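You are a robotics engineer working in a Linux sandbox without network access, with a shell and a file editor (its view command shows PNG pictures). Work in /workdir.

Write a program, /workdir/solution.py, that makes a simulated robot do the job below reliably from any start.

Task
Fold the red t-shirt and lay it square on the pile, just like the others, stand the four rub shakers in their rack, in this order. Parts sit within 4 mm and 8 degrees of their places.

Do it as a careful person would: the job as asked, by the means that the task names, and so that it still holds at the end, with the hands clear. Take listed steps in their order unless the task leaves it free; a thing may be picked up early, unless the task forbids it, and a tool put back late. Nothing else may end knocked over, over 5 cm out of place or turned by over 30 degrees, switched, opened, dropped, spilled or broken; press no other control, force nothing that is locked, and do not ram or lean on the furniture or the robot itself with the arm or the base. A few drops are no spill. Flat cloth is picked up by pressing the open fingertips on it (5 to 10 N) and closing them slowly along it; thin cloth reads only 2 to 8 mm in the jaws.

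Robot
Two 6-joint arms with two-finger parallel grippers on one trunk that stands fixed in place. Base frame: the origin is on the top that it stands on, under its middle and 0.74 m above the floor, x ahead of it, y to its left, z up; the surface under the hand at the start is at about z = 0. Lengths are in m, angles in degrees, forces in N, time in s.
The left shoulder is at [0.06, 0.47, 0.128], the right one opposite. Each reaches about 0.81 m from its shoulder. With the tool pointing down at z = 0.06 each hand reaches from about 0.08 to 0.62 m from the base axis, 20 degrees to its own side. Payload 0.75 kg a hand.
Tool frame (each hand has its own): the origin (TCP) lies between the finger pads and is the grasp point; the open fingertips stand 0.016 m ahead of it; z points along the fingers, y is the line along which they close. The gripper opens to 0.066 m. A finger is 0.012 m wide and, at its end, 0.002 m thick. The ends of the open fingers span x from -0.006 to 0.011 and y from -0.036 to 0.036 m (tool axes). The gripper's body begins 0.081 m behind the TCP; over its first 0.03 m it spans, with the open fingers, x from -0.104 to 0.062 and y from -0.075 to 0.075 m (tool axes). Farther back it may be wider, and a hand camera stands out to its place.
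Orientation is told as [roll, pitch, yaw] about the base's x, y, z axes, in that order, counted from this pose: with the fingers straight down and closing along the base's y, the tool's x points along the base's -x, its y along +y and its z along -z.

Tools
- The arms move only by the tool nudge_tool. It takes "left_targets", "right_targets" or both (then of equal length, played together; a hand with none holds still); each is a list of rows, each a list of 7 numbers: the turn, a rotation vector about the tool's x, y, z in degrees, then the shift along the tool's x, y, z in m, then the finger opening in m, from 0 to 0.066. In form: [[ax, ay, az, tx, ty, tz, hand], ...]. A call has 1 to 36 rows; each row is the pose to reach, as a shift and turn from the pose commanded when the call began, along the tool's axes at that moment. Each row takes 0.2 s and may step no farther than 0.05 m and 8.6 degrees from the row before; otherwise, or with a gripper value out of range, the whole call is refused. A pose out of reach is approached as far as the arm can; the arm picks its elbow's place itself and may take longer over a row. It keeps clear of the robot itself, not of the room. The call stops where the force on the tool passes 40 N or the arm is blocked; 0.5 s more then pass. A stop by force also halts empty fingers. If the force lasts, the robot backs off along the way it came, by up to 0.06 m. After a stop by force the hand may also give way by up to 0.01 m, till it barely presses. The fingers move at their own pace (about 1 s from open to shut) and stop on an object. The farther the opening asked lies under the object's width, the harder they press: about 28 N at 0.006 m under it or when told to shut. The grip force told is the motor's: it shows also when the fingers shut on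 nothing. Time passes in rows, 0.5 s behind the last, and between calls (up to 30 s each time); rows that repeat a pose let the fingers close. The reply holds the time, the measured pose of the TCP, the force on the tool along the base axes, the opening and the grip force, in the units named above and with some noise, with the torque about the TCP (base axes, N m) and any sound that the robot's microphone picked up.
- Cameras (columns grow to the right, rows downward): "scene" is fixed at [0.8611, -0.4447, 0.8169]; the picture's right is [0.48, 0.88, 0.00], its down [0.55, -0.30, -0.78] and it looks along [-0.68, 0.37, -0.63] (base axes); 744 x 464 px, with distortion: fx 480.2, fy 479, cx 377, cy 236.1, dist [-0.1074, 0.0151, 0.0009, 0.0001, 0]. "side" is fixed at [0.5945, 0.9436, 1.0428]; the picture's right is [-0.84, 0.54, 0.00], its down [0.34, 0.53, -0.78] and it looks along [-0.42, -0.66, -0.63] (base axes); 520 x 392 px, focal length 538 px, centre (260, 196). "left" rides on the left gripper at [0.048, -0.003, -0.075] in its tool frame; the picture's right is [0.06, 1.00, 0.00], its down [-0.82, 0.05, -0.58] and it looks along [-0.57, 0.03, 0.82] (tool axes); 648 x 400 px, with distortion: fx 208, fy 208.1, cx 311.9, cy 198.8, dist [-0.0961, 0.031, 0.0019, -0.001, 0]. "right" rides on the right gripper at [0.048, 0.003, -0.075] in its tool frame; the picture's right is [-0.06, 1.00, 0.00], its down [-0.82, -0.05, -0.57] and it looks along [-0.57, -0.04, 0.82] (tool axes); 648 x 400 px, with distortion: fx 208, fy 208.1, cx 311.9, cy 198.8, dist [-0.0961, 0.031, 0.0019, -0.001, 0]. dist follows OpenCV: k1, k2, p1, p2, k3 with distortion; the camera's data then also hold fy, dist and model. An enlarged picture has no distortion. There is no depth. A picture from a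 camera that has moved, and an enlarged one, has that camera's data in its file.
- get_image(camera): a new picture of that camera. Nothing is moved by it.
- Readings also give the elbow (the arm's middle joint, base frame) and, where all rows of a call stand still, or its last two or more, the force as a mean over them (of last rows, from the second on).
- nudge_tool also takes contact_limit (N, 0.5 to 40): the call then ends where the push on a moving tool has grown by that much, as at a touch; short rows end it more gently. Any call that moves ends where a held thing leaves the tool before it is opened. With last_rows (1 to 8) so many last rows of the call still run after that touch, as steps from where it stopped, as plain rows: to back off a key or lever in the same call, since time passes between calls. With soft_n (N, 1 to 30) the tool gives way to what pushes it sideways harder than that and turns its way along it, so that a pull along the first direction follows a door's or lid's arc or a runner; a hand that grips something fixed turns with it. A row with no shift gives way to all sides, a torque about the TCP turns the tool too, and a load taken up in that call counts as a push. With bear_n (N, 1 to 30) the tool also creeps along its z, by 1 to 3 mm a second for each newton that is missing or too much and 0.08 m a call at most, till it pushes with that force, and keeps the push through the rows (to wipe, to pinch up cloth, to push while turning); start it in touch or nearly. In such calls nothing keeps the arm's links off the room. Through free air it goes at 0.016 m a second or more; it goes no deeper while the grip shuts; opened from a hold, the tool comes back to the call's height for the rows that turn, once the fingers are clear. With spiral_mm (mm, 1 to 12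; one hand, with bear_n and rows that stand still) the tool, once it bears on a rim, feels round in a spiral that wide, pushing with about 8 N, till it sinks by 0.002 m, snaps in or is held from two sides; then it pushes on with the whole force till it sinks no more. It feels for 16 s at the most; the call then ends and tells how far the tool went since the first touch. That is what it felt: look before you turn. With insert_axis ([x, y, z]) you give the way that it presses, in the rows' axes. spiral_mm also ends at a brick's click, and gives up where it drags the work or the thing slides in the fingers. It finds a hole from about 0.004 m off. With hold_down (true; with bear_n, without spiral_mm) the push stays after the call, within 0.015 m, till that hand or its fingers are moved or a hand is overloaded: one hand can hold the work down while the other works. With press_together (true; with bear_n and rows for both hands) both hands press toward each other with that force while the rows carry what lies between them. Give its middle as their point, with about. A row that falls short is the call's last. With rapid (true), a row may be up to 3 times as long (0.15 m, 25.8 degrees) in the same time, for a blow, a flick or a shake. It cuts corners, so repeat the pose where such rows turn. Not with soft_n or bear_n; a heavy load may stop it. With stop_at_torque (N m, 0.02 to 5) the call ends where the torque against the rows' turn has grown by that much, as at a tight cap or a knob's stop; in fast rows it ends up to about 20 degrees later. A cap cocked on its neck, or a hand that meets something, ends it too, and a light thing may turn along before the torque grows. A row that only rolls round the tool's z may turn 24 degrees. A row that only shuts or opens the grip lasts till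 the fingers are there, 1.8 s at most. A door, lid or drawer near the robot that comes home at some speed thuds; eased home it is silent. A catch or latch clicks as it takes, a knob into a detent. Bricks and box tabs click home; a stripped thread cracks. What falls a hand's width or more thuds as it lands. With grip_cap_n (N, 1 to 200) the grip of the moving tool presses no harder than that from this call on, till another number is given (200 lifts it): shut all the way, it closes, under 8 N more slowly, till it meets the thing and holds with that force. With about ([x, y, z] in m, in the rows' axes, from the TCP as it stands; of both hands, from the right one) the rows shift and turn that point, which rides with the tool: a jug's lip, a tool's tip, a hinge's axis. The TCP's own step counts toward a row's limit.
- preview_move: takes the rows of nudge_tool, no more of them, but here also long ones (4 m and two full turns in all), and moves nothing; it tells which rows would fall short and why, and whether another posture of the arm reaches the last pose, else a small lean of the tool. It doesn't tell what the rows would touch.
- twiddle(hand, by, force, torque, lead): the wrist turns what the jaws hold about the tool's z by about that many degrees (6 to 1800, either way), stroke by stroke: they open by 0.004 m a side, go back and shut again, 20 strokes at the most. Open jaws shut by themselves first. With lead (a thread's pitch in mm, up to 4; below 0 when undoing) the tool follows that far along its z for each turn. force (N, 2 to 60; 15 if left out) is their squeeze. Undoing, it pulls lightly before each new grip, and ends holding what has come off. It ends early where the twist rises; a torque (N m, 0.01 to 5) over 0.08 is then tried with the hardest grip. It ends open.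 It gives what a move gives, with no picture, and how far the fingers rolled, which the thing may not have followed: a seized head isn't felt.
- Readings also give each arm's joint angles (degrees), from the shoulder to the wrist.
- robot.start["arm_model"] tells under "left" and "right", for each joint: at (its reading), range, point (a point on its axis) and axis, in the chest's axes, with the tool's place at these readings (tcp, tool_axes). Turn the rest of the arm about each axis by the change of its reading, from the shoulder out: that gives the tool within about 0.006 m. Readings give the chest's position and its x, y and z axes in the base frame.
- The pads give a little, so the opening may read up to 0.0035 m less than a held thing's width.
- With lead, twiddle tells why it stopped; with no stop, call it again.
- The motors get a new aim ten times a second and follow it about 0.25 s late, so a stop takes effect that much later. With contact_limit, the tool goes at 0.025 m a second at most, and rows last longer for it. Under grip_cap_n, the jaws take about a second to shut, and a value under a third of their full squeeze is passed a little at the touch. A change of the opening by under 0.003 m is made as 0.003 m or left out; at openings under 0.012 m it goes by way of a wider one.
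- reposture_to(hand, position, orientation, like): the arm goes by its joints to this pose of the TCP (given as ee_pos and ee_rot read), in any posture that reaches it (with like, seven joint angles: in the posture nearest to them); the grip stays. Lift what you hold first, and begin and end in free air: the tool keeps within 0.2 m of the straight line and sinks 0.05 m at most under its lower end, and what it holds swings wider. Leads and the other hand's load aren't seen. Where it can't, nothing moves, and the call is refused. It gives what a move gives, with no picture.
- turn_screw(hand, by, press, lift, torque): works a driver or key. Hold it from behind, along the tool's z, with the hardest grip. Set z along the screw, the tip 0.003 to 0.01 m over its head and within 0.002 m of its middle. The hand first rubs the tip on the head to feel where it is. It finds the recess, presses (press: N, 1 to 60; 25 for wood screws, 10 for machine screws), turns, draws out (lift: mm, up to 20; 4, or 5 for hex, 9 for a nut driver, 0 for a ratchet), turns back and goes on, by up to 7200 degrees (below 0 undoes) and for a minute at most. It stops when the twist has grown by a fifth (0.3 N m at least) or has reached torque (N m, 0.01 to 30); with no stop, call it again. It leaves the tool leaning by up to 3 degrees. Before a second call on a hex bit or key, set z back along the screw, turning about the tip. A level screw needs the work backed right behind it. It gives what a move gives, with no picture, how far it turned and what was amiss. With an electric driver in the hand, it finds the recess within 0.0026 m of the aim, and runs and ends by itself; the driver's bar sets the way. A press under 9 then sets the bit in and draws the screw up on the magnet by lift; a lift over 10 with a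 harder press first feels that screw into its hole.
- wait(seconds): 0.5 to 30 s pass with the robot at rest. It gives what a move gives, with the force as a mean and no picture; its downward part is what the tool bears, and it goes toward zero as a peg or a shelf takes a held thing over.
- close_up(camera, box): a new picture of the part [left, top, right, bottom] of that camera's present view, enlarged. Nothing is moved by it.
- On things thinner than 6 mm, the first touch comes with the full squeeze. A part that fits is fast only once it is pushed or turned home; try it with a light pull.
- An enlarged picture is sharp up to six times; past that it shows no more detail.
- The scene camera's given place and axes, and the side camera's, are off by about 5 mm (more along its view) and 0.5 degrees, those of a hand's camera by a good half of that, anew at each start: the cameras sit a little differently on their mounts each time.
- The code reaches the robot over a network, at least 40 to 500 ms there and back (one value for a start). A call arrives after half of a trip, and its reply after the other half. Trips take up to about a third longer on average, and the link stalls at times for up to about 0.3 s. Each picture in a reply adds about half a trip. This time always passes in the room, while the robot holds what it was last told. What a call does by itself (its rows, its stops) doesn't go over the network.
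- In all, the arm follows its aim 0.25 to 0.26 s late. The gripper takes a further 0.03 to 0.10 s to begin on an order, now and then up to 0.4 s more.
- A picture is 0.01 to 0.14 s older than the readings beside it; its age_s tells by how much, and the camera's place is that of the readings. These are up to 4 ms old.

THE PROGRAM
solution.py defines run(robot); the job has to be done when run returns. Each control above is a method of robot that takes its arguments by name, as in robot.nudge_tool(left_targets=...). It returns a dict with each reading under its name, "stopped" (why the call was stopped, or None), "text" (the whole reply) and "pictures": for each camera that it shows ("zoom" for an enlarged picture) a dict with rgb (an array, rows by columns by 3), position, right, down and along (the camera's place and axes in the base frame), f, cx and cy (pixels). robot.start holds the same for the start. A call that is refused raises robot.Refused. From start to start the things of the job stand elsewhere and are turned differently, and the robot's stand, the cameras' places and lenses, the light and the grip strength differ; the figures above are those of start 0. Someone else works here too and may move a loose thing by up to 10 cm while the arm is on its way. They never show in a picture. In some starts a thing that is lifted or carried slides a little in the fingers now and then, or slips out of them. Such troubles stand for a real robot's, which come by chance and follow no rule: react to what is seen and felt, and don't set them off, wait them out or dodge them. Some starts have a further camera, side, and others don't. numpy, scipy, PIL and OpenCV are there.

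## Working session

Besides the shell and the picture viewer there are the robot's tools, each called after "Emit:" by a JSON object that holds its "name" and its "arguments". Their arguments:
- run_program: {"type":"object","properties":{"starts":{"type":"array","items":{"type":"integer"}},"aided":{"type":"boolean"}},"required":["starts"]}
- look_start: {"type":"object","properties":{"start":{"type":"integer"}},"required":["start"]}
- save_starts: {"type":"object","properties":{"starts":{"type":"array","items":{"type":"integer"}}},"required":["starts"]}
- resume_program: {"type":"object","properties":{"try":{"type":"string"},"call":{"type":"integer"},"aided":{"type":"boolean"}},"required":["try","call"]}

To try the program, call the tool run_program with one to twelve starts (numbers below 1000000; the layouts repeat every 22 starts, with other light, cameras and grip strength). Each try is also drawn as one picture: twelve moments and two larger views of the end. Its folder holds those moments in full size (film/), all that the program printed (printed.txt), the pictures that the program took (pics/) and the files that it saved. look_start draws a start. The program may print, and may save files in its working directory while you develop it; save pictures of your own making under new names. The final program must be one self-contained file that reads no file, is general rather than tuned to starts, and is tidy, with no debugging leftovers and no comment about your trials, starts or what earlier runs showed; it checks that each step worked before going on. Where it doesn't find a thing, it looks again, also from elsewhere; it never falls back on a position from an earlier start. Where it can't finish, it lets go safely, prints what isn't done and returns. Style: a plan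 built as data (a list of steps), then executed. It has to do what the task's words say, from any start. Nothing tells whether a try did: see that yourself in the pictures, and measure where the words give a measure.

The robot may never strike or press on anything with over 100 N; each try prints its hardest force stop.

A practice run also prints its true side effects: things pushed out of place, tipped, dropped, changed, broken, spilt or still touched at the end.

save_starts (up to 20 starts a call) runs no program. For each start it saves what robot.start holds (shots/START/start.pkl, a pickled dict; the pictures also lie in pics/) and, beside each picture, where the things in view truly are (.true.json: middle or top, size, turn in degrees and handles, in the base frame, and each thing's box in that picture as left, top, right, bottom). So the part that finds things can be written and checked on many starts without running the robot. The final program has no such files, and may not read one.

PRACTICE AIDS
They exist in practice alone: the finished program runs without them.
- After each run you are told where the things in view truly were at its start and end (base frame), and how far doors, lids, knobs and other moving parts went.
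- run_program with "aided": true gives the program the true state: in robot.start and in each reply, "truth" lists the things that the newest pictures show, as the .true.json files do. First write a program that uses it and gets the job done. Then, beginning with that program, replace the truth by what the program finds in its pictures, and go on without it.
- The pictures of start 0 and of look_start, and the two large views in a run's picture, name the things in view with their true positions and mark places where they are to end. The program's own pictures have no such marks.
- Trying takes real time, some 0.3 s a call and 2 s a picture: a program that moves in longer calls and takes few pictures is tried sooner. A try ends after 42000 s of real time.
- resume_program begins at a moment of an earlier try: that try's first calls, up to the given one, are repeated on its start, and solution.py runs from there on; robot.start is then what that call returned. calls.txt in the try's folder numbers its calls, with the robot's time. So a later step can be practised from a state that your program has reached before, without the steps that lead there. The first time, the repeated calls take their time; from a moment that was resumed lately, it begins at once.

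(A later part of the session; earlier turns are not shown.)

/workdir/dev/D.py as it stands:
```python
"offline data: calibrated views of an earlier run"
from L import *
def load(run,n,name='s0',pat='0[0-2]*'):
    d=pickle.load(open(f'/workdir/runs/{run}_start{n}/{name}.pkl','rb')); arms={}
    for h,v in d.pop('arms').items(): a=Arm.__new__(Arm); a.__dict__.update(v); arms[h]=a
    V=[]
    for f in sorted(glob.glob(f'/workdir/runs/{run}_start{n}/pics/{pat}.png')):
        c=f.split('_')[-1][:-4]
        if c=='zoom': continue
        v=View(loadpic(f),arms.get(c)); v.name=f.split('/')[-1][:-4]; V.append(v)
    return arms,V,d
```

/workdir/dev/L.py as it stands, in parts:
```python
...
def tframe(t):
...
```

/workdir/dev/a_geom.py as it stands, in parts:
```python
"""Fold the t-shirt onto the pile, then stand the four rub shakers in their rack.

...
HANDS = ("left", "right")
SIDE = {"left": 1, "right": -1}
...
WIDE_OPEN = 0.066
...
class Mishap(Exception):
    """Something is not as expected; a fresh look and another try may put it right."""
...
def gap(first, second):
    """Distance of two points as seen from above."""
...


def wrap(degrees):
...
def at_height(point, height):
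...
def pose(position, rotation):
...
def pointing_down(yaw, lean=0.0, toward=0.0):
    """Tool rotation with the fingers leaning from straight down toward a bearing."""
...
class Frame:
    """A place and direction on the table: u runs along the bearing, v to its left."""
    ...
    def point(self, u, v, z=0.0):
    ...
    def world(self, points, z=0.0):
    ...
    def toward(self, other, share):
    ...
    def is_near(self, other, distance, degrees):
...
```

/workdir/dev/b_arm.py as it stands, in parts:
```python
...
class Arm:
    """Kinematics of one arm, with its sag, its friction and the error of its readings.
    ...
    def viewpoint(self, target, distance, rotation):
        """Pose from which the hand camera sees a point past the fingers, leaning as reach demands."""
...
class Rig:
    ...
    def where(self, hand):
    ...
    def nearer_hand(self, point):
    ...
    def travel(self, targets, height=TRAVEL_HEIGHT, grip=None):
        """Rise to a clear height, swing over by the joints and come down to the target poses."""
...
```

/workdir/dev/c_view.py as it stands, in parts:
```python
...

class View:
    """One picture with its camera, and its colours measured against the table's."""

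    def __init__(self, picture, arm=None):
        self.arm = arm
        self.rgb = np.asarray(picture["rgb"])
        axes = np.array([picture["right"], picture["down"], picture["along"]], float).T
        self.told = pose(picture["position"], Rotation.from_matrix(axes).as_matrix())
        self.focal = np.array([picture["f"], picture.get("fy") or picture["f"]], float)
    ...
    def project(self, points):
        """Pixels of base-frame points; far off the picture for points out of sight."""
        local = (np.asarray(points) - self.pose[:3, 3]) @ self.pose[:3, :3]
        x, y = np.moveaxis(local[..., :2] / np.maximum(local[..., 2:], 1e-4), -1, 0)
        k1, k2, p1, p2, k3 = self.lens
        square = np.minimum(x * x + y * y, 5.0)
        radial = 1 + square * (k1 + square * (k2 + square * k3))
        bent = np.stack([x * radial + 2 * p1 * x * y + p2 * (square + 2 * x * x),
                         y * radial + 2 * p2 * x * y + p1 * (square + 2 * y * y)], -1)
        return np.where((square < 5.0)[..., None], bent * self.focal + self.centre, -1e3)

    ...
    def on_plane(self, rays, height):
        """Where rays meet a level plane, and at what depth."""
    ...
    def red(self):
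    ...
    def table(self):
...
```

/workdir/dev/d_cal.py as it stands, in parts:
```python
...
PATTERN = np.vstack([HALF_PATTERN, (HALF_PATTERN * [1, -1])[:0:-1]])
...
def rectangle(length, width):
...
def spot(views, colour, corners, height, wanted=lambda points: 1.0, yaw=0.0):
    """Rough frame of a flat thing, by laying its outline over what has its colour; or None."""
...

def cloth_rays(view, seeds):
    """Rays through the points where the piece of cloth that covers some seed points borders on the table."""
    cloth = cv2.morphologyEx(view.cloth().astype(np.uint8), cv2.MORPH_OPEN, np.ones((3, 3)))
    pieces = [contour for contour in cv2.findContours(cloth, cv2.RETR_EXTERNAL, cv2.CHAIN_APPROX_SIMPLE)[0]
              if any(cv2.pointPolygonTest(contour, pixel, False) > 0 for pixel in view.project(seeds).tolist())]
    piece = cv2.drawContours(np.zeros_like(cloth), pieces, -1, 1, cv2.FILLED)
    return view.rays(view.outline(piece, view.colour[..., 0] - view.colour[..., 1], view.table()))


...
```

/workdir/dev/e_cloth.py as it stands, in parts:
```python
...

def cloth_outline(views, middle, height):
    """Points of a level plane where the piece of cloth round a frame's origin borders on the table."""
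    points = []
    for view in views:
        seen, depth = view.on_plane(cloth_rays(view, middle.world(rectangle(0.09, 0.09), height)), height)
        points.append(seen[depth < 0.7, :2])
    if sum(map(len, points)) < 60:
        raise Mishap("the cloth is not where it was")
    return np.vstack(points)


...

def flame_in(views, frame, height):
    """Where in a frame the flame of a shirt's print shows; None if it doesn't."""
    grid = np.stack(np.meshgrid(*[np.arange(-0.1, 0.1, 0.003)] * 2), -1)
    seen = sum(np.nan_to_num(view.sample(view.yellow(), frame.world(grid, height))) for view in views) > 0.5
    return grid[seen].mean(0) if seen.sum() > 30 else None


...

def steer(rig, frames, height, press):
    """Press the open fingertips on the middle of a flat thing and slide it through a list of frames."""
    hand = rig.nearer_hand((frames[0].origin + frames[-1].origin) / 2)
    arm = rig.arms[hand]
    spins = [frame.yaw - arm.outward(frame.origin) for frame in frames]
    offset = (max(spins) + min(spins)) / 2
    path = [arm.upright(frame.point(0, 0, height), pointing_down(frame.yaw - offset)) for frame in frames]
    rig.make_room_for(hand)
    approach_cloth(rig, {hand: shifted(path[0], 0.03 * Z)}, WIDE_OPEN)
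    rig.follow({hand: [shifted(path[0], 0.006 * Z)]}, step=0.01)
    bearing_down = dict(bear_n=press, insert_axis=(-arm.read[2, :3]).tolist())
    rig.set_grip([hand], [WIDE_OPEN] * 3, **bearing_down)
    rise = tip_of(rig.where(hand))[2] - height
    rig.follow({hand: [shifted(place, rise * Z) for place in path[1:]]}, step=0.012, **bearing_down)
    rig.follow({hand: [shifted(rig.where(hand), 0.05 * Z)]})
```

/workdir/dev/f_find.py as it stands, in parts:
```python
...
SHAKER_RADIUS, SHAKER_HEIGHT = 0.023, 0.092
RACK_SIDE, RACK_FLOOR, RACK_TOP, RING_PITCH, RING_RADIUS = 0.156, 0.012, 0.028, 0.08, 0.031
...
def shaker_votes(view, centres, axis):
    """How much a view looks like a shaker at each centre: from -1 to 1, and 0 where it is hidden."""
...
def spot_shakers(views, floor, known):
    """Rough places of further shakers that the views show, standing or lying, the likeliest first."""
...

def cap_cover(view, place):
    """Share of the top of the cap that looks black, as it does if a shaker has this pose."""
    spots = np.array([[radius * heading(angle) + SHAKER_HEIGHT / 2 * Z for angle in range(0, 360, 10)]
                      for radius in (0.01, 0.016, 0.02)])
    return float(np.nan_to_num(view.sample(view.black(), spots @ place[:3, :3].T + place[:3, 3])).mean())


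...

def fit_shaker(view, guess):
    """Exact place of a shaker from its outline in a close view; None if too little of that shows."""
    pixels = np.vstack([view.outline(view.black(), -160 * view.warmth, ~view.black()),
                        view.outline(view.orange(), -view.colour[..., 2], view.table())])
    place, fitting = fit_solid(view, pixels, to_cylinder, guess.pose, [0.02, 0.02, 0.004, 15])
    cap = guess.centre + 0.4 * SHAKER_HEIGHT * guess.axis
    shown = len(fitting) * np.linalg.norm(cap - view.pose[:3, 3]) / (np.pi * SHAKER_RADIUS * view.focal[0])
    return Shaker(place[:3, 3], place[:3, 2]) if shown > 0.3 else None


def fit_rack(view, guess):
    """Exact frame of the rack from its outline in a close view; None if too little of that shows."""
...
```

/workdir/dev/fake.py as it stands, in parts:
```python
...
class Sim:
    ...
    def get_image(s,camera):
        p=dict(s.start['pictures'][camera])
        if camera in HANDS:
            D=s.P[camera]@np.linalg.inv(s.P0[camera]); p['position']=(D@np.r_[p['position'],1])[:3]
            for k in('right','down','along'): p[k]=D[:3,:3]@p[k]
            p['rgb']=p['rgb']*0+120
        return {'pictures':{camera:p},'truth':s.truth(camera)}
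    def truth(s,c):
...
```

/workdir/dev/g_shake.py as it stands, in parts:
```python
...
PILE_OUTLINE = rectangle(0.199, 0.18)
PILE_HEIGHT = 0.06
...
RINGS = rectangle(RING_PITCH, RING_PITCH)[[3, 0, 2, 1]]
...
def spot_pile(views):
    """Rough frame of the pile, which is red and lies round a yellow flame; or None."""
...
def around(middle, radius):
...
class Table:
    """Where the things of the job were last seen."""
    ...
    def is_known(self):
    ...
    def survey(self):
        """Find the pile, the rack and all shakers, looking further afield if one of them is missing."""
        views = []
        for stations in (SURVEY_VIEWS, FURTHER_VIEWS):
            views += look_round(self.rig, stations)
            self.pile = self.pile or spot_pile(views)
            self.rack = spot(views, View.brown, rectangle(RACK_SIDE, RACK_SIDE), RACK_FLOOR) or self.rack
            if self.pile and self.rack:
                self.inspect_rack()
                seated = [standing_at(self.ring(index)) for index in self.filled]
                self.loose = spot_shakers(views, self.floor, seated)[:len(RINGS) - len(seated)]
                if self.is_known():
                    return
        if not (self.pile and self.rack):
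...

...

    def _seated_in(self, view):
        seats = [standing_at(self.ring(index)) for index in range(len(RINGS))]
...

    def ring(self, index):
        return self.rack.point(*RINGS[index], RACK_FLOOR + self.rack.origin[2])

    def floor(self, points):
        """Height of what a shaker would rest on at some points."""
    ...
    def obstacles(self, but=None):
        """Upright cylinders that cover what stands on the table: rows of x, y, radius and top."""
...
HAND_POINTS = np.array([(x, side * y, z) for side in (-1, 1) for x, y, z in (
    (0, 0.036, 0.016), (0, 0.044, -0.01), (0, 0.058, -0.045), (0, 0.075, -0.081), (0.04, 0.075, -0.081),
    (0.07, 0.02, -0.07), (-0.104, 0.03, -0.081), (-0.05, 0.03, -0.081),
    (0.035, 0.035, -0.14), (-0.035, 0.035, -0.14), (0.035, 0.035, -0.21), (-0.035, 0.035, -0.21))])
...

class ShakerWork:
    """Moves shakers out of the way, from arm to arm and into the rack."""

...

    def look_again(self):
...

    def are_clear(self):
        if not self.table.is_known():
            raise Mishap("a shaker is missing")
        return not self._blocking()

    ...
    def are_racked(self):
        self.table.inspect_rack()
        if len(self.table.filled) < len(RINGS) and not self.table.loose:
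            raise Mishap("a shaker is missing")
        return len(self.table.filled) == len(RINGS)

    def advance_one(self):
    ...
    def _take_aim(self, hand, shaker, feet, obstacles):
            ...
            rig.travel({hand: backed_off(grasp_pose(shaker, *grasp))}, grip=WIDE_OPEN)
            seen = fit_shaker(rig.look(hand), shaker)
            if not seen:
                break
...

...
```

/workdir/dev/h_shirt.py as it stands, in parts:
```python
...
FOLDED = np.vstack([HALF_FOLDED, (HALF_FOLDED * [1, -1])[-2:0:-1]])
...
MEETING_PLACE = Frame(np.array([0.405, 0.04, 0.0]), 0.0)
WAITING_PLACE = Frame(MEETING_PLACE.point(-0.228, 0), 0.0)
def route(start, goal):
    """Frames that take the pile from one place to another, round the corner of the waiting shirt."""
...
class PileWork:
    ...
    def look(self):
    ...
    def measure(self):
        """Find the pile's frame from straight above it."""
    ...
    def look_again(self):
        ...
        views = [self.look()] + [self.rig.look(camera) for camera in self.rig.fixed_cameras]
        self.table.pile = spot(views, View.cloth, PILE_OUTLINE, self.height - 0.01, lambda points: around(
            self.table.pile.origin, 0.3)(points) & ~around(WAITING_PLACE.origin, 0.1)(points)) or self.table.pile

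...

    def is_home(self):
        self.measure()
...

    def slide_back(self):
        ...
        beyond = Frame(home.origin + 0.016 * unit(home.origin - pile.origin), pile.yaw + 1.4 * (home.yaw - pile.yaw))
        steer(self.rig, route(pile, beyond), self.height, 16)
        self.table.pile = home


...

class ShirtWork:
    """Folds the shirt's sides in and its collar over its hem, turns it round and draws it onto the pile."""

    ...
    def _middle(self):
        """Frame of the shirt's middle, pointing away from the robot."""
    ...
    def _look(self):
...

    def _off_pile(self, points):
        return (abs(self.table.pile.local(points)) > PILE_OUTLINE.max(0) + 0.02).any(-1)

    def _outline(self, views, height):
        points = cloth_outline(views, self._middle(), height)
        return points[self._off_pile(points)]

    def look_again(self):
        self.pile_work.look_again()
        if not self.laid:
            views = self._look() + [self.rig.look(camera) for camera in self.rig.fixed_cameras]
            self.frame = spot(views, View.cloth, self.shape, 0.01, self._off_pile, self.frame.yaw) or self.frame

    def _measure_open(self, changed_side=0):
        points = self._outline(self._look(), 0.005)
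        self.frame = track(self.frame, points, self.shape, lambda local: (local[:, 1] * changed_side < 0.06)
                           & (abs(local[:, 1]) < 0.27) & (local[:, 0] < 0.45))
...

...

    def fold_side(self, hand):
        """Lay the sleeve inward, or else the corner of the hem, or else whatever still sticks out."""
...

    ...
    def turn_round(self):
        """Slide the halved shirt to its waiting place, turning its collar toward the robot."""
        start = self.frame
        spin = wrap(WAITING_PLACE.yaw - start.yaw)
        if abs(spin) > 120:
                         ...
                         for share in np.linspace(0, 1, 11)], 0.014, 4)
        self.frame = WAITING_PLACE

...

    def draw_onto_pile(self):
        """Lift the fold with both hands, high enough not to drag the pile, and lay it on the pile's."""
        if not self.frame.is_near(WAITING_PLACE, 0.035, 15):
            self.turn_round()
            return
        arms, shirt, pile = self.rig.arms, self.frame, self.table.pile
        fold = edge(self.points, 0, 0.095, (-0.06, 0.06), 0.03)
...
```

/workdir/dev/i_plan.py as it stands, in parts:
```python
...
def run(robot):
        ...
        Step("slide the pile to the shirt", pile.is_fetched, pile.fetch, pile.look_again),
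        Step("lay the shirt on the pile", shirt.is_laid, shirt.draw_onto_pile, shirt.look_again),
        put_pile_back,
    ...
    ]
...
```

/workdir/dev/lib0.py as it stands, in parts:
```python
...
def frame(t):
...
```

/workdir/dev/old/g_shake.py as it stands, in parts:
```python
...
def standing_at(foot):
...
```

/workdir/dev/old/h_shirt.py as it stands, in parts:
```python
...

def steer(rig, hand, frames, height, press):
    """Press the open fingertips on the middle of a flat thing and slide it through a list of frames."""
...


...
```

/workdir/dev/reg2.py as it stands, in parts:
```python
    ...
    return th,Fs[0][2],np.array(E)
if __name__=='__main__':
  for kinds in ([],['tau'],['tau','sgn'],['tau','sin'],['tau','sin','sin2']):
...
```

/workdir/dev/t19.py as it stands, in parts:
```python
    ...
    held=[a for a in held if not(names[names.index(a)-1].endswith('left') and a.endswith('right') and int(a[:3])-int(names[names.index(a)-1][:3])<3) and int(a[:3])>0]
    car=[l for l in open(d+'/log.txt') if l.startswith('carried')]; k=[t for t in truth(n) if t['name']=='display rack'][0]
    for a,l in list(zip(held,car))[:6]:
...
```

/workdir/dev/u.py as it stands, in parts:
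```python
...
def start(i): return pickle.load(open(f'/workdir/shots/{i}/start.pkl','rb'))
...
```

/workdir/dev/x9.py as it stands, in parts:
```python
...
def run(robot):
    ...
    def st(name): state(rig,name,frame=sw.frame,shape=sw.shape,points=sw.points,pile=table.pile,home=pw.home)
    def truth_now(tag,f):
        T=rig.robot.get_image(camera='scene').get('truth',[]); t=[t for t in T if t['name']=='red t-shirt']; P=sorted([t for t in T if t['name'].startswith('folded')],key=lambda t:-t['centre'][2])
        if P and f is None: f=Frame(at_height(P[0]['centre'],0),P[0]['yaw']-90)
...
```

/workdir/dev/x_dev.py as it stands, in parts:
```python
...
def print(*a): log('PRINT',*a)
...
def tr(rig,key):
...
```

```bash
cd /workdir/dev
cat > ed.py <<'E'
def sub(f,a,b):
    s=open(f).read(); assert s.count(a)==1,(f,a,s.count(a)); open(f,'w').write(s.replace(a,b))
def cut(f,a,b,new=''):
    s=open(f).read(); i=s.index(a); j=s.index(b,i) if b else len(s); open(f,'w').write(s[:i]+new+s[j:])
E
python3 - <<'E'
from ed import *
sub('g_shake.py','''        if len(self.table.filled) < len(RINGS) and not self.table.loose:
            raise Mishap("a shaker is missing")
        return len(self.table.filled) == len(RINGS)
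''','''        self._check_count()
        return not self.table.loose
''')
sub('g_shake.py','''    def are_clear(self):
        if not self.table.is_known():
            raise Mishap("a shaker is missing")
''','''    def _check_count(self):
        if not self.table.is_known():
            raise Mishap("a shaker is missing")

    def are_clear(self):
        self._check_count()
''')
cut('g_shake.py','        views = []\n        for distance in (0.3','    def _seated_in','''        seated = []
        for distance in (0.3, 0.215):
            rig.travel({hand: rig.arms[hand].viewpoint(self.rack.point(-0.02, 0, RACK_FLOOR), distance,
                                                       pointing_down(self.rack.yaw))}, grip=WIDE_OPEN)
            view = rig.look(hand)
            rack = fit_rack(view, self.rack)
            if rack:
                self.rack = rack
                seated.append(self._seated_in(view))
        if not seated:
            raise Mishap("the rack is not where it was")
        self.filled = sorted(set().union(*seated))

''')
cut('d_cal.py','def cloth_rays','    pieces =','''def cloth_rays(view, seeds, hidden=()):
    """Rays through the points where the piece of cloth that covers some seed points borders on the table.
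    The part of the picture that the hidden points span is left out."""
    cloth = cv2.morphologyEx(view.cloth().astype(np.uint8), cv2.MORPH_OPEN, np.ones((3, 3)))
    span = view.project(np.reshape(hidden, (-1, 3))).astype(np.int32)
    span = span[span[:, 0] > OUT_OF_SIGHT]
    if len(span):
        cv2.fillConvexPoly(cloth, cv2.convexHull(span), 0)
''')
sub('c_view.py','self.centre, -1e3)','self.centre, OUT_OF_SIGHT)')
sub('c_view.py','class View:','''OUT_OF_SIGHT = -1000.0     # pixel coordinate of a point that a camera does not face


class View:''')
sub('c_view.py','"""Pixels of base-frame points; far off the picture for points out of sight."""','"""Pixels of base-frame points."""')
sub('e_cloth.py','def cloth_outline(views, middle, height):','def cloth_outline(views, middle, height, hidden=()):')
sub('e_cloth.py','''        seen, depth = view.on_plane(cloth_rays(view, middle.world(rectangle(0.09, 0.09), height)), height)
''','''        rays = cloth_rays(view, middle.world(rectangle(0.09, 0.09), height), hidden)
        seen, depth = view.on_plane(rays, height)
''')
sub('e_cloth.py','def steer(rig, frames','def steer(rig, hand, frames')
sub('e_cloth.py','''    hand = rig.nearer_hand((frames[0].origin + frames[-1].origin) / 2)
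''','')
cut('h_shirt.py','    def _off_pile','    def _measure_open','''    def _outline(self, views, height):
        pile = [self.table.pile.world(share * PILE_OUTLINE, z) for share in (0.6, 1.1) for z in (0, PILE_HEIGHT)]
        return cloth_outline(views, self._middle(), height, hidden=pile)

    def look_again(self):
        self.pile_work.look_again()
        if not self.laid:
            views = self._look() + [self.rig.look(camera) for camera in self.rig.fixed_cameras]
            on_pile = around(self.table.pile.origin, 0.12)
            self.frame = spot(views, View.cloth, self.shape, 0.01, lambda points: ~on_pile(points),
                              self.frame.yaw) or self.frame

''')
cut('h_shirt.py','        self.table.pile = spot(views','    def is_home','''        near, on_shirt = around(self.table.pile.origin, 0.25), around(WAITING_PLACE.origin, 0.1)
        self.table.pile = spot(views, View.cloth, PILE_OUTLINE, self.height - 0.01,
                               lambda points: near(points) & ~on_shirt(points)) or self.table.pile
        self.measure()

    def is_fetched(self):
        self.measure()
        return self.table.pile.is_near(MEETING_PLACE, 0.02, 7)

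    def fetch(self):
        pile = self.table.pile
        steer(self.rig, self.rig.nearer_hand(pile.origin), route(pile, MEETING_PLACE), self.height, 7)
        self.home, self.table.pile = self.home or pile, MEETING_PLACE

''')
sub('h_shirt.py','steer(self.rig, route(pile, beyond)','steer(self.rig, self.rig.nearer_hand(home.origin), route(pile, beyond)')
cut('h_shirt.py','        start = self.frame\n        spin','        self.frame = WAITING_PLACE','''        start, hand = self.frame, self.rig.nearer_hand(self.frame.origin)
        spin = wrap(WAITING_PLACE.yaw - start.yaw)
        if abs(spin) > 120:
            spin = -SIDE[hand] * (-SIDE[hand] * spin % 360)
        steer(self.rig, hand, [Frame(start.toward(WAITING_PLACE, share).origin,
                                     start.yaw + 1.06 * spin * np.clip((share - 0.1) / 0.7, 0, 1))
                               for share in np.linspace(0, 1, 11)], 0.014, 4)
''')
sub('h_shirt.py','''    def draw_onto_pile(self):
        """Lift the fold with both hands, high enough not to drag the pile, and lay it on the pile's."""
        if not self.frame.is_near(WAITING_PLACE, 0.035, 15):
            self.turn_round()
            return
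''','''    def lay_on_pile(self):
        """Draw the shirt onto the pile, unless one of them must first be brought back in line."""
        if not self.table.pile.is_near(MEETING_PLACE, 0.035, 12):
            self.pile_work.fetch()
            self.pile_work.measure()
        elif not self.frame.is_near(WAITING_PLACE, 0.035, 15):
            self.turn_round()
        else:
            self._draw_onto_pile()

    def _draw_onto_pile(self):
        """Lift the fold with both hands, high enough not to drag the pile, and lay it on the pile's."""
''')
sub('i_plan.py','shirt.draw_onto_pile','shirt.lay_on_pile')
E
cat > t20.py <<'E'
# offline: survey votes with the black class; ring occupancy; scene change
from D import *
from multiprocessing import Pool
def one(n):
    out=[]; arms,V,d=load('013',n,pat='0[2-3]*'); V=[v for v in V if int(v.name[:3])>21]; k=[i for i,v in enumerate(V) if v.name.endswith(('scene','side'))][-1]; V=V[:k+1]
    T=truth(n); S=np.array([t['centre'] for t in T if t['name']=='rub shaker'])
    tb=Table(None); tb.pile=spot_pile(V); tb.rack=spot(V,View.brown,rectangle(RACK_SIDE,RACK_SIDE),RACK_FLOOR)
    t0=time.time(); f=spot_shakers(V,tb.floor,[])
    out.append((n,len(V),round(time.time()-t0,1),[(int(np.linalg.norm(S-s.centre,axis=1).min()*1e3),'LS'[int(s.stands)],round(float(sum(shaker_votes(v,s.centre[None],s.axis) for v in V)[0]),1)) for s in f[:7]]))
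    # all right-hand views that look down on the rack
    arms,V,d=load('013',n,pat='*right'); r=Frame(at_height([t for t in T if t['name']=='display rack'][0]['centre'],0),0); res=[]
    for v in V:
        c=v.pose[:3,3]+(v.pose[2,3]-.012)/-(v.pose[:3,:3]@np.linalg.inv(v.arm.mount[:3,:3])@Arm.CLEAR_SIGHT)[2]*(v.pose[:3,:3]@np.linalg.inv(v.arm.mount[:3,:3])@Arm.CLEAR_SIGHT)
        if gap(c,r.point(-.02,0))<.015 and .2<v.pose[2,3]<.33:
            tb.rack=fit_rack(v,r)
            if tb.rack:
                seats=[standing_at(tb.ring(i)) for i in range(4)]; res.append((round(v.pose[2,3],2),[(i,*((s.centre-q.centre)*1e3).round().astype(int).tolist()) for i,(q,s) in enumerate((q,fit_shaker(v,q)) for q in seats) if s]))
            else: res.append((round(v.pose[2,3],2),None))
    out.append(str(res[:9]).replace('np.float64','').replace(' ',''))
    _,V,_=load('013',n,pat='*scene'); ch=[]
    for b,a in zip(V,V[1:]): ch.append(int(cv2.erode(((b.red()&a.table())|(b.table()&a.red())).astype(np.uint8),np.ones((3,3))).sum()))
    out.append(('scene',int(V[0].red().sum()*.03+20),max(ch)))
    return out
for o in Pool(8).map(one,[1,3,5,8,10,12,15,17,20,23]): print(*o,sep='\n  ')
E
nproc; python3 -W ignore t20.py
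```

```text
2
Still running in the background as job /tmp/bash_jobs.1000/df33bde59931 (pid 6632).
```

```bash
top -bn1 | head -18; cat /tmp/bash_jobs.1000/df33bde59931/stdout; free -m
```

```text
top - 04:09:13 up  7:56,  0 users,  load average: 10.10, 9.29, 5.37
Tasks: 91 total, 5 running, 86 sleep, 0 d-sleep, 0 stopped, 0 zombie
%Cpu(s):  3.8 us, 80.8 sy,  0.0 ni,  0.0 id, 12.8 wa,  0.0 hi,  2.6 si,  0.0 st 
MiB Mem :   3984.7 total,     91.6 free,   3893.2 used,     48.4 buff/cache     
MiB Swap:      0.0 total,      0.0 free,      0.0 used.     91.6 avail Mem 

  PID USER      PR  NI    VIRT    RES    SHR S  %CPU  %MEM     TIME+ COMMAND
   51 root      20   0       0      0      0 R 100.0   0.0   8:25.14 kswapd0
 6654 agent     20   0 1223944 765836   3772 R  41.8  18.8   0:26.94 python3.13
 6656 agent     20   0 1123632 607764   6040 R  41.8  14.9   0:26.20 python3.13
  352 root       0 -20       0      0      0 I   9.3   0.0   0:06.49 kworker/1+
  369 root       0 -20       0      0      0 I   4.6   0.0   0:00.19 kworker/0+
  469 root      20   0   42956  23020   1548 R   4.6   0.6   8:23.63 python3.13
 6669 root      20   0       0      0      0 I   4.6   0.0   0:00.02 kworker/0+
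 6785 agent     20   0    8484   3072    820 R   4.6   0.1   0:00.06 top
    1 root      10 -10   65812  13544   9956 S   0.0   0.3   2:08.95 process_a+
    2 root      20   0       0      0      0 S   0.0   0.0   0:00.01 kthreadd
    3 root      20   0       0      0      0 S   0.0   0.0   0:00.00 pool_work+
2
               total        used        free      shared  buff/cache   available
Mem:            3984        3899          84          13          54          84
Swap:              0           0           0
```

```bash
kill -- -$(cat /tmp/bash_jobs.1000/df33bde59931/pid); sleep 3; cd /workdir/dev
python3 - <<'E'
from ed import *
sub('t20.py',"for o in Pool(8).map(one,[1,3,5,8,10,12,15,17,20,23]): print(*o,sep='\\n  ')","for n in [1,3,5,8,10,12,15,17,20,23]: print(*one(n),sep='\\n  ',flush=True)")
sub('t20.py',"pat='*right'","pat='[01]*right'")
E
timeout 550 python3 -W ignore t20.py
```

```text
(1, 11, 1.7, [(11, 'S', 1.6), (13, 'S', 1.3), (11, 'S', 1.1), (4, 'S', 0.9)])
  [((0.31),[]),((0.23),[]),((0.31),[(0,2,1,0)]),((0.23),[(0,-3,-1,0)]),((0.31),[(0,2,-4,0),(1,2,-3,0)]),((0.23),[(0,-1,-3,0),(1,1,-2,-2)]),((0.31),[(0,2,-4,0),(1,2,-4,0)]),((0.23),[(0,-2,-2,0),(1,1,-1,-2)]),((0.31),[(0,2,-4,0),(1,2,-4,0)])]
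  ('scene', 845, 0)
(3, 10, 1.4, [(2, 'S', 2.0), (11, 'S', 0.9), (5, 'S', 0.8), (9, 'S', 0.8)])
  [((0.31),[]),((0.23),[]),((0.31),[(0,2,-4,0)]),((0.23),[(0,-3,-1,0)]),((0.31),[(0,1,-3,0),(1,1,-3,0)]),((0.23),[(0,-2,-2,0),(1,0,-2,-3)]),((0.31),[(0,2,-4,0),(1,1,-4,0),(2,3,-2,0)]),((0.23),[(0,1,-4,0),(1,0,-3,-1),(2,1,0,0)])]
  ('scene', 559, 115)
(5, 10, 1.5, [(1, 'S', 1.8), (5, 'S', 1.1), (5, 'S', 1.0), (4, 'S', 1.0), (60, 'L', 0.4)])
  [((0.31),[]),((0.22),[]),((0.31),[(0,3,1,0)]),((0.22),[(0,-2,-1,0)]),((0.3),[(0,2,-4,0),(1,1,-4,0)]),((0.22),[(0,-1,-2,0),(1,0,-2,-3)]),((0.31),[(0,3,-4,0),(1,1,-4,0),(2,3,-3,0)]),((0.23),[(0,3,-5,0),(1,1,-5,0),(2,3,-3,0)])]
  ('scene', 558, 38)
(8, 10, 1.6, [(1, 'S', 1.4), (7, 'S', 1.4), (4, 'S', 1.3), (0, 'S', 1.3)])
  [((0.31),[]),((0.23),[]),((0.31),[(0,-2,1,-1)]),((0.23),[(0,-4,0,0)]),((0.31),[(0,-1,-1,0),(1,3,-1,-1)]),((0.23),[(0,-3,-1,0),(1,2,-1,-3)]),((0.31),[(0,0,-1,0),(1,3,-1,-1),(2,1,-2,0)]),((0.23),[(0,-3,-1,0),(1,2,-1,-3),(2,-1,-1,1)])]
  ('scene', 662, 128)
(10, 11, 1.9, [(4, 'S', 1.3), (1, 'S', 1.1), (6, 'S', 1.0), (1, 'S', 0.9)])
  [((0.31),[]),((0.23),[]),((0.31),[(0,2,0,0)]),((0.23),[(0,-2,-2,0)]),((0.31),[(0,2,-4,0),(1,1,-3,-1)]),((0.23),[(0,-2,-2,0),(1,0,-1,-3)]),((0.31),[(0,3,-5,0),(1,1,-4,0),(2,3,-2,0)]),((0.23),[(0,-1,-3,0),(1,0,-2,-3),(2,-1,0,0)])]
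  ('scene', 443, 0)
(12, 10, 1.5, [(10, 'S', 2.0), (13, 'S', 1.0), (11, 'S', 0.9), (0, 'S', 0.5)])
  [((0.31),[]),((0.23),[]),((0.32),[(0,1,0,0)]),((0.23),[(0,-3,-1,0)]),((0.31),[(0,1,-3,0),(1,2,-4,-1)]),((0.23),[(0,-1,-3,0),(1,1,-3,-2)]),((0.31),[(0,0,-1,0),(1,2,-2,-1),(2,1,0,0)]),((0.23),[(0,-1,-3,0),(1,1,-4,-2),(2,0,-1,0)])]
  ('scene', 811, 188)
(15, 11, 1.8, [(2, 'S', 2.1), (6, 'S', 1.8), (4, 'S', 1.4), (2, 'S', 1.0)])
  [((0.31),[]),((0.22),[]),((0.31),[(0,2,1,0)]),((0.23),[(0,-2,0,0)]),((0.31),[(0,2,-3,0),(1,2,-2,0)]),((0.22),[(0,-1,-2,0),(1,1,0,-2)]),((0.31),[(0,2,-3,0),(1,2,-2,0)]),((0.22),[(0,-2,-2,0),(1,1,0,-2)]),((0.31),[(0,1,-3,0),(1,2,-2,0)])]
  ('scene', 772, 0)
(17, 10, 1.3, [(4, 'S', 1.2), (5, 'S', 1.2), (9, 'S', 0.8), (6, 'S', 0.4)])
  [((0.31),[]),((0.23),[])]
  ('scene', 641, 56)
(20, 10, 1.4, [(7, 'S', 1.4), (7, 'S', 1.0), (7, 'S', 0.7)])
  [((0.31),[]),((0.22),[]),((0.31),[(0,1,2,0)]),((0.23),[(0,-2,1,0)]),((0.31),[(0,2,-2,0),(1,2,-4,0)]),((0.22),[(0,-1,-1,0),(1,0,-2,-2)]),((0.31),[(0,1,-4,0),(1,1,-4,0),(2,5,-4,0)]),((0.22),[(0,-1,-5,0),(1,-1,-4,-1),(2,5,-4,0)])]
  ('scene', 1061, 105)
(23, 11, 1.6, [(5, 'S', 1.8), (2, 'S', 0.9), (8, 'S', 0.9), (5, 'S', 0.8)])
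  [((0.31),[]),((0.23),[]),((0.31),[(0,4,0,0)]),((0.23),[(0,-1,-1,0)]),((0.31),[(0,4,-5,0),(1,2,-3,0)]),((0.23),[(0,0,-2,0),(1,1,-1,-2)]),((0.31),[(0,4,-5,0),(1,2,-4,0),(2,2,-2,0)]),((0.23),[(0,4,-5,0),(1,2,-4,0),(2,2,-1,0)])]
  ('scene', 265, 0)
```

```bash
cd /workdir/dev
python3 - <<'E'
from ed import *
sub('f_find.py','def fit_shaker(view, guess):','def fit_shaker(view, guess, height_spread=0.004):')
sub('f_find.py','[0.02, 0.02, 0.004, 15]','[0.02, 0.02, height_spread, 15]')
cut('g_shake.py','        seated = []\n        for distance','    def ring(self','''        offsets = {}
        for distance in (0.3, 0.215):
            rig.travel({hand: rig.arms[hand].viewpoint(self.rack.point(-0.02, 0, RACK_FLOOR), distance,
                                                       pointing_down(self.rack.yaw))}, grip=WIDE_OPEN)
            view = rig.look(hand)
            rack = fit_rack(view, self.rack)
            if not rack:
                raise Mishap("the rack is not where it was")
            self.rack = rack
            for index in range(len(RINGS)):
                seat = standing_at(self.ring(index))
                seen = fit_shaker(view, seat, height_spread=0.012)
                if seen:
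                    offsets[index] = seen.centre - seat.centre
        self.filled = [index for index, offset in offsets.items() if np.hypot(*offset[:2]) < 0.01 and offset[2] < 0.008]

''')
sub('g_shake.py','''            seen = fit_shaker(rig.look(hand), shaker)
''','''            seen = fit_shaker(rig.look(hand), shaker, 0.012 if self.table.floor(shaker.centre) else 0.004)
''')
E
cat > t21.py <<'E'
from D import *
for n in [1,3,5,8,10,12,15,20,23]:
    T=truth(n); r=Frame(at_height([t for t in T if t['name']=='display rack'][0]['centre'],0),0); res=[]; tb=Table(None)
    for f in sorted(glob.glob(f'/workdir/runs/013_start{n}/pics/*right.json'))[12:60]:
        z=json.load(open(f))['position']
        if not(.2<z[2]<.33 and gap(np.array(z),r.origin)<.09): continue
        _,(v,),_=load('013',n,pat=f.split('/')[-1][:-5]); tb.rack=fit_rack(v,r)
        if not tb.rack: continue
        for i in range(4):
            q=standing_at(tb.ring(i)); a=fit_shaker(v,q,.012); b=fit_shaker(v,standing_at(tb.ring(i)-.016*Z),.012)
            if a: res.append(f'{v.pose[2,3]:.2f}:{gap(a.centre,q.centre)*1e3:.0f},{(a.centre-q.centre)[2]*1e3:.0f}|{b and round((b.centre-q.centre)[2]*1e3+16)}')
    print(n,*res[:14])
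E
timeout 550 python3 -W ignore t21.py
cat > t6.py <<'E'
"kinematic dry run of the whole plan with ideal perception; prints worst hand clearance from shakers"
from fake import *
os.chdir('/workdir/dev'); src=''.join(open(f).read() for f in sorted(glob.glob('[a-i]_*.py')))
for i in map(int,sys.argv[1:]):
    g={'__name__':'__main__'}; exec(compile(src,'sol','exec'),g); T=truth(i); F=g['Frame']; r=Sim(i); W=dict(filled=[],step='',sh=None); worst={}
    class V0:
        def __init__(s,p,arm=None): s.told=pose(p['position'],np.array([p['right'],p['down'],p['along']]).T); s.arm=arm
        red=brown=cloth=table=lambda s:np.zeros((9,9),bool)
    g['View']=V0; sf=tframe([t for t in T if t['name']=='red t-shirt'][0]); p=max([t for t in T if t['name'].startswith('folded')],key=lambda t:t['centre'][2]); k=[t for t in T if t['name']=='display rack'][0]
    g['spot']=lambda v,c,cs,*a:F(sf.origin,sf.yaw) if len(cs)>20 else F(at_height(k['centre'],0),0)
    g['calibrate']=lambda a,v,f:(f,[1,1]); g['spot_pile']=lambda v:F(at_height(p['centre'],0),p['yaw']-90); g['track']=lambda f,*a:f
    g['spot_shakers']=lambda *a:[g['Shaker'](np.array(t['centre']),Z) for t in T if t['name']=='rub shaker']
    g['fit_rack']=lambda v,f:f; g['cap_cover']=lambda *a:1; g['flame_in']=lambda *a:np.zeros(2)
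    g['fit_shaker']=lambda v,s,h=0,height_spread=None:s if height_spread is None or any(gap(s.centre,q)<.01 for q in W['filled']) else None
    def dense(C): return np.vstack([np.linspace(a,b,int(np.linalg.norm(a-b)/.004)+2) for a,b in zip(C,np.roll(C,-1,0))])
    def outline(views,mid,h,hidden=None):
        s=W.get('shirt')
        if hidden is None: return mid.world(dense(FOLDED))[:,:2]
        if s.halved: return s.frame.world(dense(rectangle(.19,.175)))[:,:2]
        P=dense(PATTERN)
        for hand,side in SIDE.items():
            n=W.get(hand,0); v=P[:,1]*side
            if n: P[:,1]=side*np.minimum(v,np.where(n==1,np.interp(P[:,0],[.2,.34,.386],[.085,.14,.09]),.085))
        return s.frame.world(P)[:,:2]
    g['cloth_outline']=outline
    def pre(c,name,f):
        old=getattr(c,name) if not isinstance(c,dict) else c[name]
        def new(*a,**k): f(*a); return old(*a,**k)
        c.__setitem__(name,new) if isinstance(c,dict) else setattr(c,name,new)
    pre(g['ShirtWork'],'find',lambda s:W.update(shirt=s)); pre(g['ShirtWork'],'fold_side',lambda s,h:W.update({h:W.get(h,0)+1}))
    pre(g['ShakerWork'],'_insert',lambda s,h,seat:W['filled'].append(seat[:3,3])); pre(g['ShakerWork'],'_fetch',lambda s,h,sh,f:(W.update(sh=sh),W.setdefault('moves',[]).append((W['step'][10:22],h[0],sh.centre[:2].round(2).tolist()))))
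    pre(g,'execute',lambda st:(W.update(step=st.name,sh=None),setattr(r,'held',.045 if 'shakers' in st.name else .003)))
    old=r.nudge_tool
    def nt(**k):
        n=len(r.tr); o=old(**k); s=W.get('shirt')
        if s and s.table.rack and s.table.loose:
            ob=s.table.obstacles(W['sh']); ob=ob[(ob[:,2]==SHAKER_RADIUS)|(ob[:,3]==RACK_TOP)|(ob[:,3]>.15)]
            for t in r.tr[n:]:
                for h in HANDS:
                    P=HAND_POINTS@t[h][:3,:3].T+t[h][:3,3]; c=np.maximum(np.linalg.norm(P[:,None,:2]-ob[:,:2],axis=2)-ob[:,2],P[:,2:]-ob[:,3]); j=c.min(0).argmin()
                    if c.min()<worst.get(W['step'],(.015,))[0]: worst[W['step']]=(round(c.min(),3),h[0],ob[j].round(2).tolist())
        return o
    r.nudge_tool=nt; t0=time.time(); g['run'](r)
    print(i,r.n,'calls',round(r.r['clock']),'s; sep',min(np.linalg.norm((t['left']-t['right'])[:3,3]) for t in r.tr).round(3),'clear',[m[1:] for m in W['moves'] if 'out' in m[0]],len(W['moves']),str(worst).replace('np.float64',''),flush=True)
E
timeout 500 python3 -W ignore t6.py $(seq 0 21)
```

```text
1 0.22:4,-1|14 0.31:2,0|7 0.23:2,-1|6 0.31:4,0|8 0.31:4,0|5 0.23:3,-0|6 0.23:3,-3|12 0.31:5,0|8 0.31:4,0|8 0.23:3,-0|5 0.23:2,-4|11 0.31:5,1|7 0.31:4,1|6 0.23:3,-1|5
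3 0.21:6,2|None 0.23:1,-4|11 0.31:4,-0|7 0.23:2,-1|6 0.31:4,-1|7 0.31:3,-0|7 0.23:3,-1|5 0.23:2,-4|11 0.31:5,0|8 0.31:4,0|7 0.31:4,-0|6 0.23:4,1|7 0.23:3,-2|13 0.23:1,3|5
5 0.22:5,0|15 0.31:2,1|6 0.22:2,-2|6 0.30:5,1|7 0.30:4,1|6 0.22:2,-1|6 0.22:3,-4|10 0.31:5,1|7 0.31:5,0|6 0.31:4,1|5 0.23:5,1|8 0.23:5,-0|10 0.23:4,2|7 0.22:3,2|None
8 0.31:1,-3|5 0.23:3,-1|3 0.22:0,-4|7 0.22:4,-6|8 0.22:7,0|0 0.31:2,-2|6 0.31:4,-3|7 0.23:3,-1|4 0.23:3,-6|9 0.22:1,-6|9 0.22:2,-4|10 0.31:2,-3|6 0.31:4,-3|7 0.31:2,-1|6
10 0.31:3,-2|6 0.23:2,-2|5 0.31:5,-2|7 0.31:4,-2|8 0.23:3,-1|5 0.23:2,-5|9 0.31:6,-1|7 0.31:4,-1|9 0.31:4,-1|5 0.23:3,-2|5 0.23:3,-5|10 0.23:3,2|5 0.22:2,1|None 0.22:2,-2|12
12 0.32:1,-1|5 0.23:2,-2|5 0.31:3,-1|6 0.31:5,-2|9 0.23:3,-0|5 0.23:4,-4|10 0.31:2,-2|6 0.31:3,-2|8 0.31:1,-0|5 0.23:3,-0|6 0.23:5,-3|11 0.23:2,2|5
15 0.22:5,-1|13 0.31:2,-1|7 0.23:1,-2|6 0.31:4,-0|7 0.31:3,-0|9 0.22:2,-0|7 0.22:2,-3|11 0.31:3,-0|7 0.31:3,-0|9 0.22:3,-0|5 0.22:1,-4|11 0.31:4,-0|7 0.31:2,0|9 0.23:2,-1|5
20 0.22:1,-5|10 0.31:2,-1|7 0.23:1,-1|5 0.31:4,-0|7 0.31:4,-0|7 0.22:2,-0|7 0.22:3,-3|11 0.31:4,0|7 0.31:4,0|8 0.31:6,0|7 0.22:5,0|8 0.22:4,-2|13 0.22:5,3|6
23 0.22:7,0|15 0.31:4,-0|7 0.23:1,-1|6 0.31:6,0|8 0.31:4,-1|8 0.23:2,-0|6 0.23:2,-4|11 0.31:6,1|9 0.31:4,1|6 0.31:3,1|4 0.23:5,2|9 0.23:4,-0|14 0.23:2,4|7 0.22:3,0|None
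0 220 calls 432 s; sep 0.136 clear [('l', [0.12, 0.26])] 7 {'stand the shakers in the rack': ((-0.002), 'l', [0.0, 0.0, 0.05, 1.0])}
1 225 calls 445 s; sep 0.136 clear [('r', [0.22, -0.27])] 7 {"fold the shirt's right side in": ((0.004), 'r', [0.32, -0.26, 0.05, 0.03])}
2 221 calls 435 s; sep 0.136 clear [('l', [0.11, 0.21])] 7 {"fold the shirt's left side in": ((0.001), 'l', [0.0, 0.0, 0.05, 1.0]), 'stand the shakers in the rack': ((-0.029), 'l', [0.0, 0.0, 0.05, 1.0])}
3 238 calls 468 s; sep 0.136 clear [('r', [0.13, -0.28]), ('l', [0.22, 0.25])] 8 {}
4 232 calls 454 s; sep 0.136 clear [('r', [0.22, -0.25])] 7 {'stand the shakers in the rack': ((0.014), 'l', [0.06, 0.47, 0.07, 0.2])}
5 219 calls 438 s; sep 0.136 clear [('l', [0.15, 0.33])] 7 {"fold the shirt's right side in": ((0.01), 'r', [0.16, -0.19, 0.02, 0.09]), 'stand the shakers in the rack': ((-0.029), 'l', [0.0, 0.0, 0.05, 1.0])}
6 221 calls 443 s; sep 0.136 clear [('l', [0.03, 0.22])] 7 {'stand the shakers in the rack': ((-0.041), 'l', [0.0, 0.0, 0.05, 1.0])}
7 225 calls 436 s; sep 0.136 clear [('l', [0.12, 0.19])] 7 {"fold the shirt's right side in": ((0.011), 'r', [0.32, -0.36, 0.05, 0.03])}
8 235 calls 462 s; sep 0.136 clear [('l', [0.05, 0.17]), ('r', [0.19, -0.38])] 8 {'fold the shirt in half': ((0.013), 'l', [0.0, 0.0, 0.05, 1.0]), 'stand the shakers in the rack': ((-0.032), 'l', [0.0, 0.0, 0.05, 1.0])}
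9 228 calls 453 s; sep 0.136 clear [('l', [0.33, 0.24])] 7 {}
10 242 calls 470 s; sep 0.136 clear [('l', [0.06, 0.23]), ('l', [0.14, 0.22]), ('r', [0.17, -0.34])] 9 {'stand the shakers in the rack': ((-0.022), 'l', [0.0, 0.0, 0.05, 1.0])}
11 231 calls 460 s; sep 0.136 clear [('l', [0.18, 0.34]), ('r', [0.19, -0.27])] 8 {"fold the shirt's right side in": ((0.005), 'r', [0.32, -0.26, 0.05, 0.03]), 'stand the shakers in the rack': ((-0.01), 'l', [0.0, 0.0, 0.05, 1.0])}
12 229 calls 453 s; sep 0.136 clear [('r', [0.1, -0.22]), ('l', [0.19, 0.24])] 8 {'fold the shirt in half': ((-0.0), 'l', [0.0, 0.0, 0.05, 1.0])}
13 225 calls 444 s; sep 0.136 clear [('r', [0.11, -0.19])] 7 {}
14 222 calls 440 s; sep 0.136 clear [('r', [0.16, -0.37])] 7 {}
15 221 calls 440 s; sep 0.136 clear [('l', [0.2, 0.32])] 7 {}
16 224 calls 442 s; sep 0.136 clear [('r', [0.11, -0.26])] 7 {}
17 234 calls 458 s; sep 0.136 clear [('l', [0.12, 0.21]), ('r', [0.23, -0.35])] 8 {}
18 231 calls 457 s; sep 0.136 clear [('l', [0.11, 0.25]), ('r', [0.14, -0.35])] 8 {"fold the shirt's right side in": ((0.005), 'r', [0.27, -0.36, 0.05, 0.03]), 'fold the shirt in half': ((0.009), 'l', [0.0, 0.0, 0.05, 1.0]), 'stand the shakers in the rack': ((-0.013), 'l', [0.0, 0.0, 0.05, 1.0])}
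19 224 calls 443 s; sep 0.136 clear [('r', [0.21, -0.27])] 7 {}
20 234 calls 464 s; sep 0.136 clear [('l', [0.03, 0.16]), ('r', [0.07, -0.25])] 8 {'fold the shirt in half': ((-0.002), 'l', [0.0, 0.0, 0.05, 1.0]), 'stand the shakers in the rack': ((-0.029), 'l', [0.0, 0.0, 0.05, 1.0])}
21 225 calls 439 s; sep 0.136 clear [('l', [0.1, 0.26])] 7 {}
```

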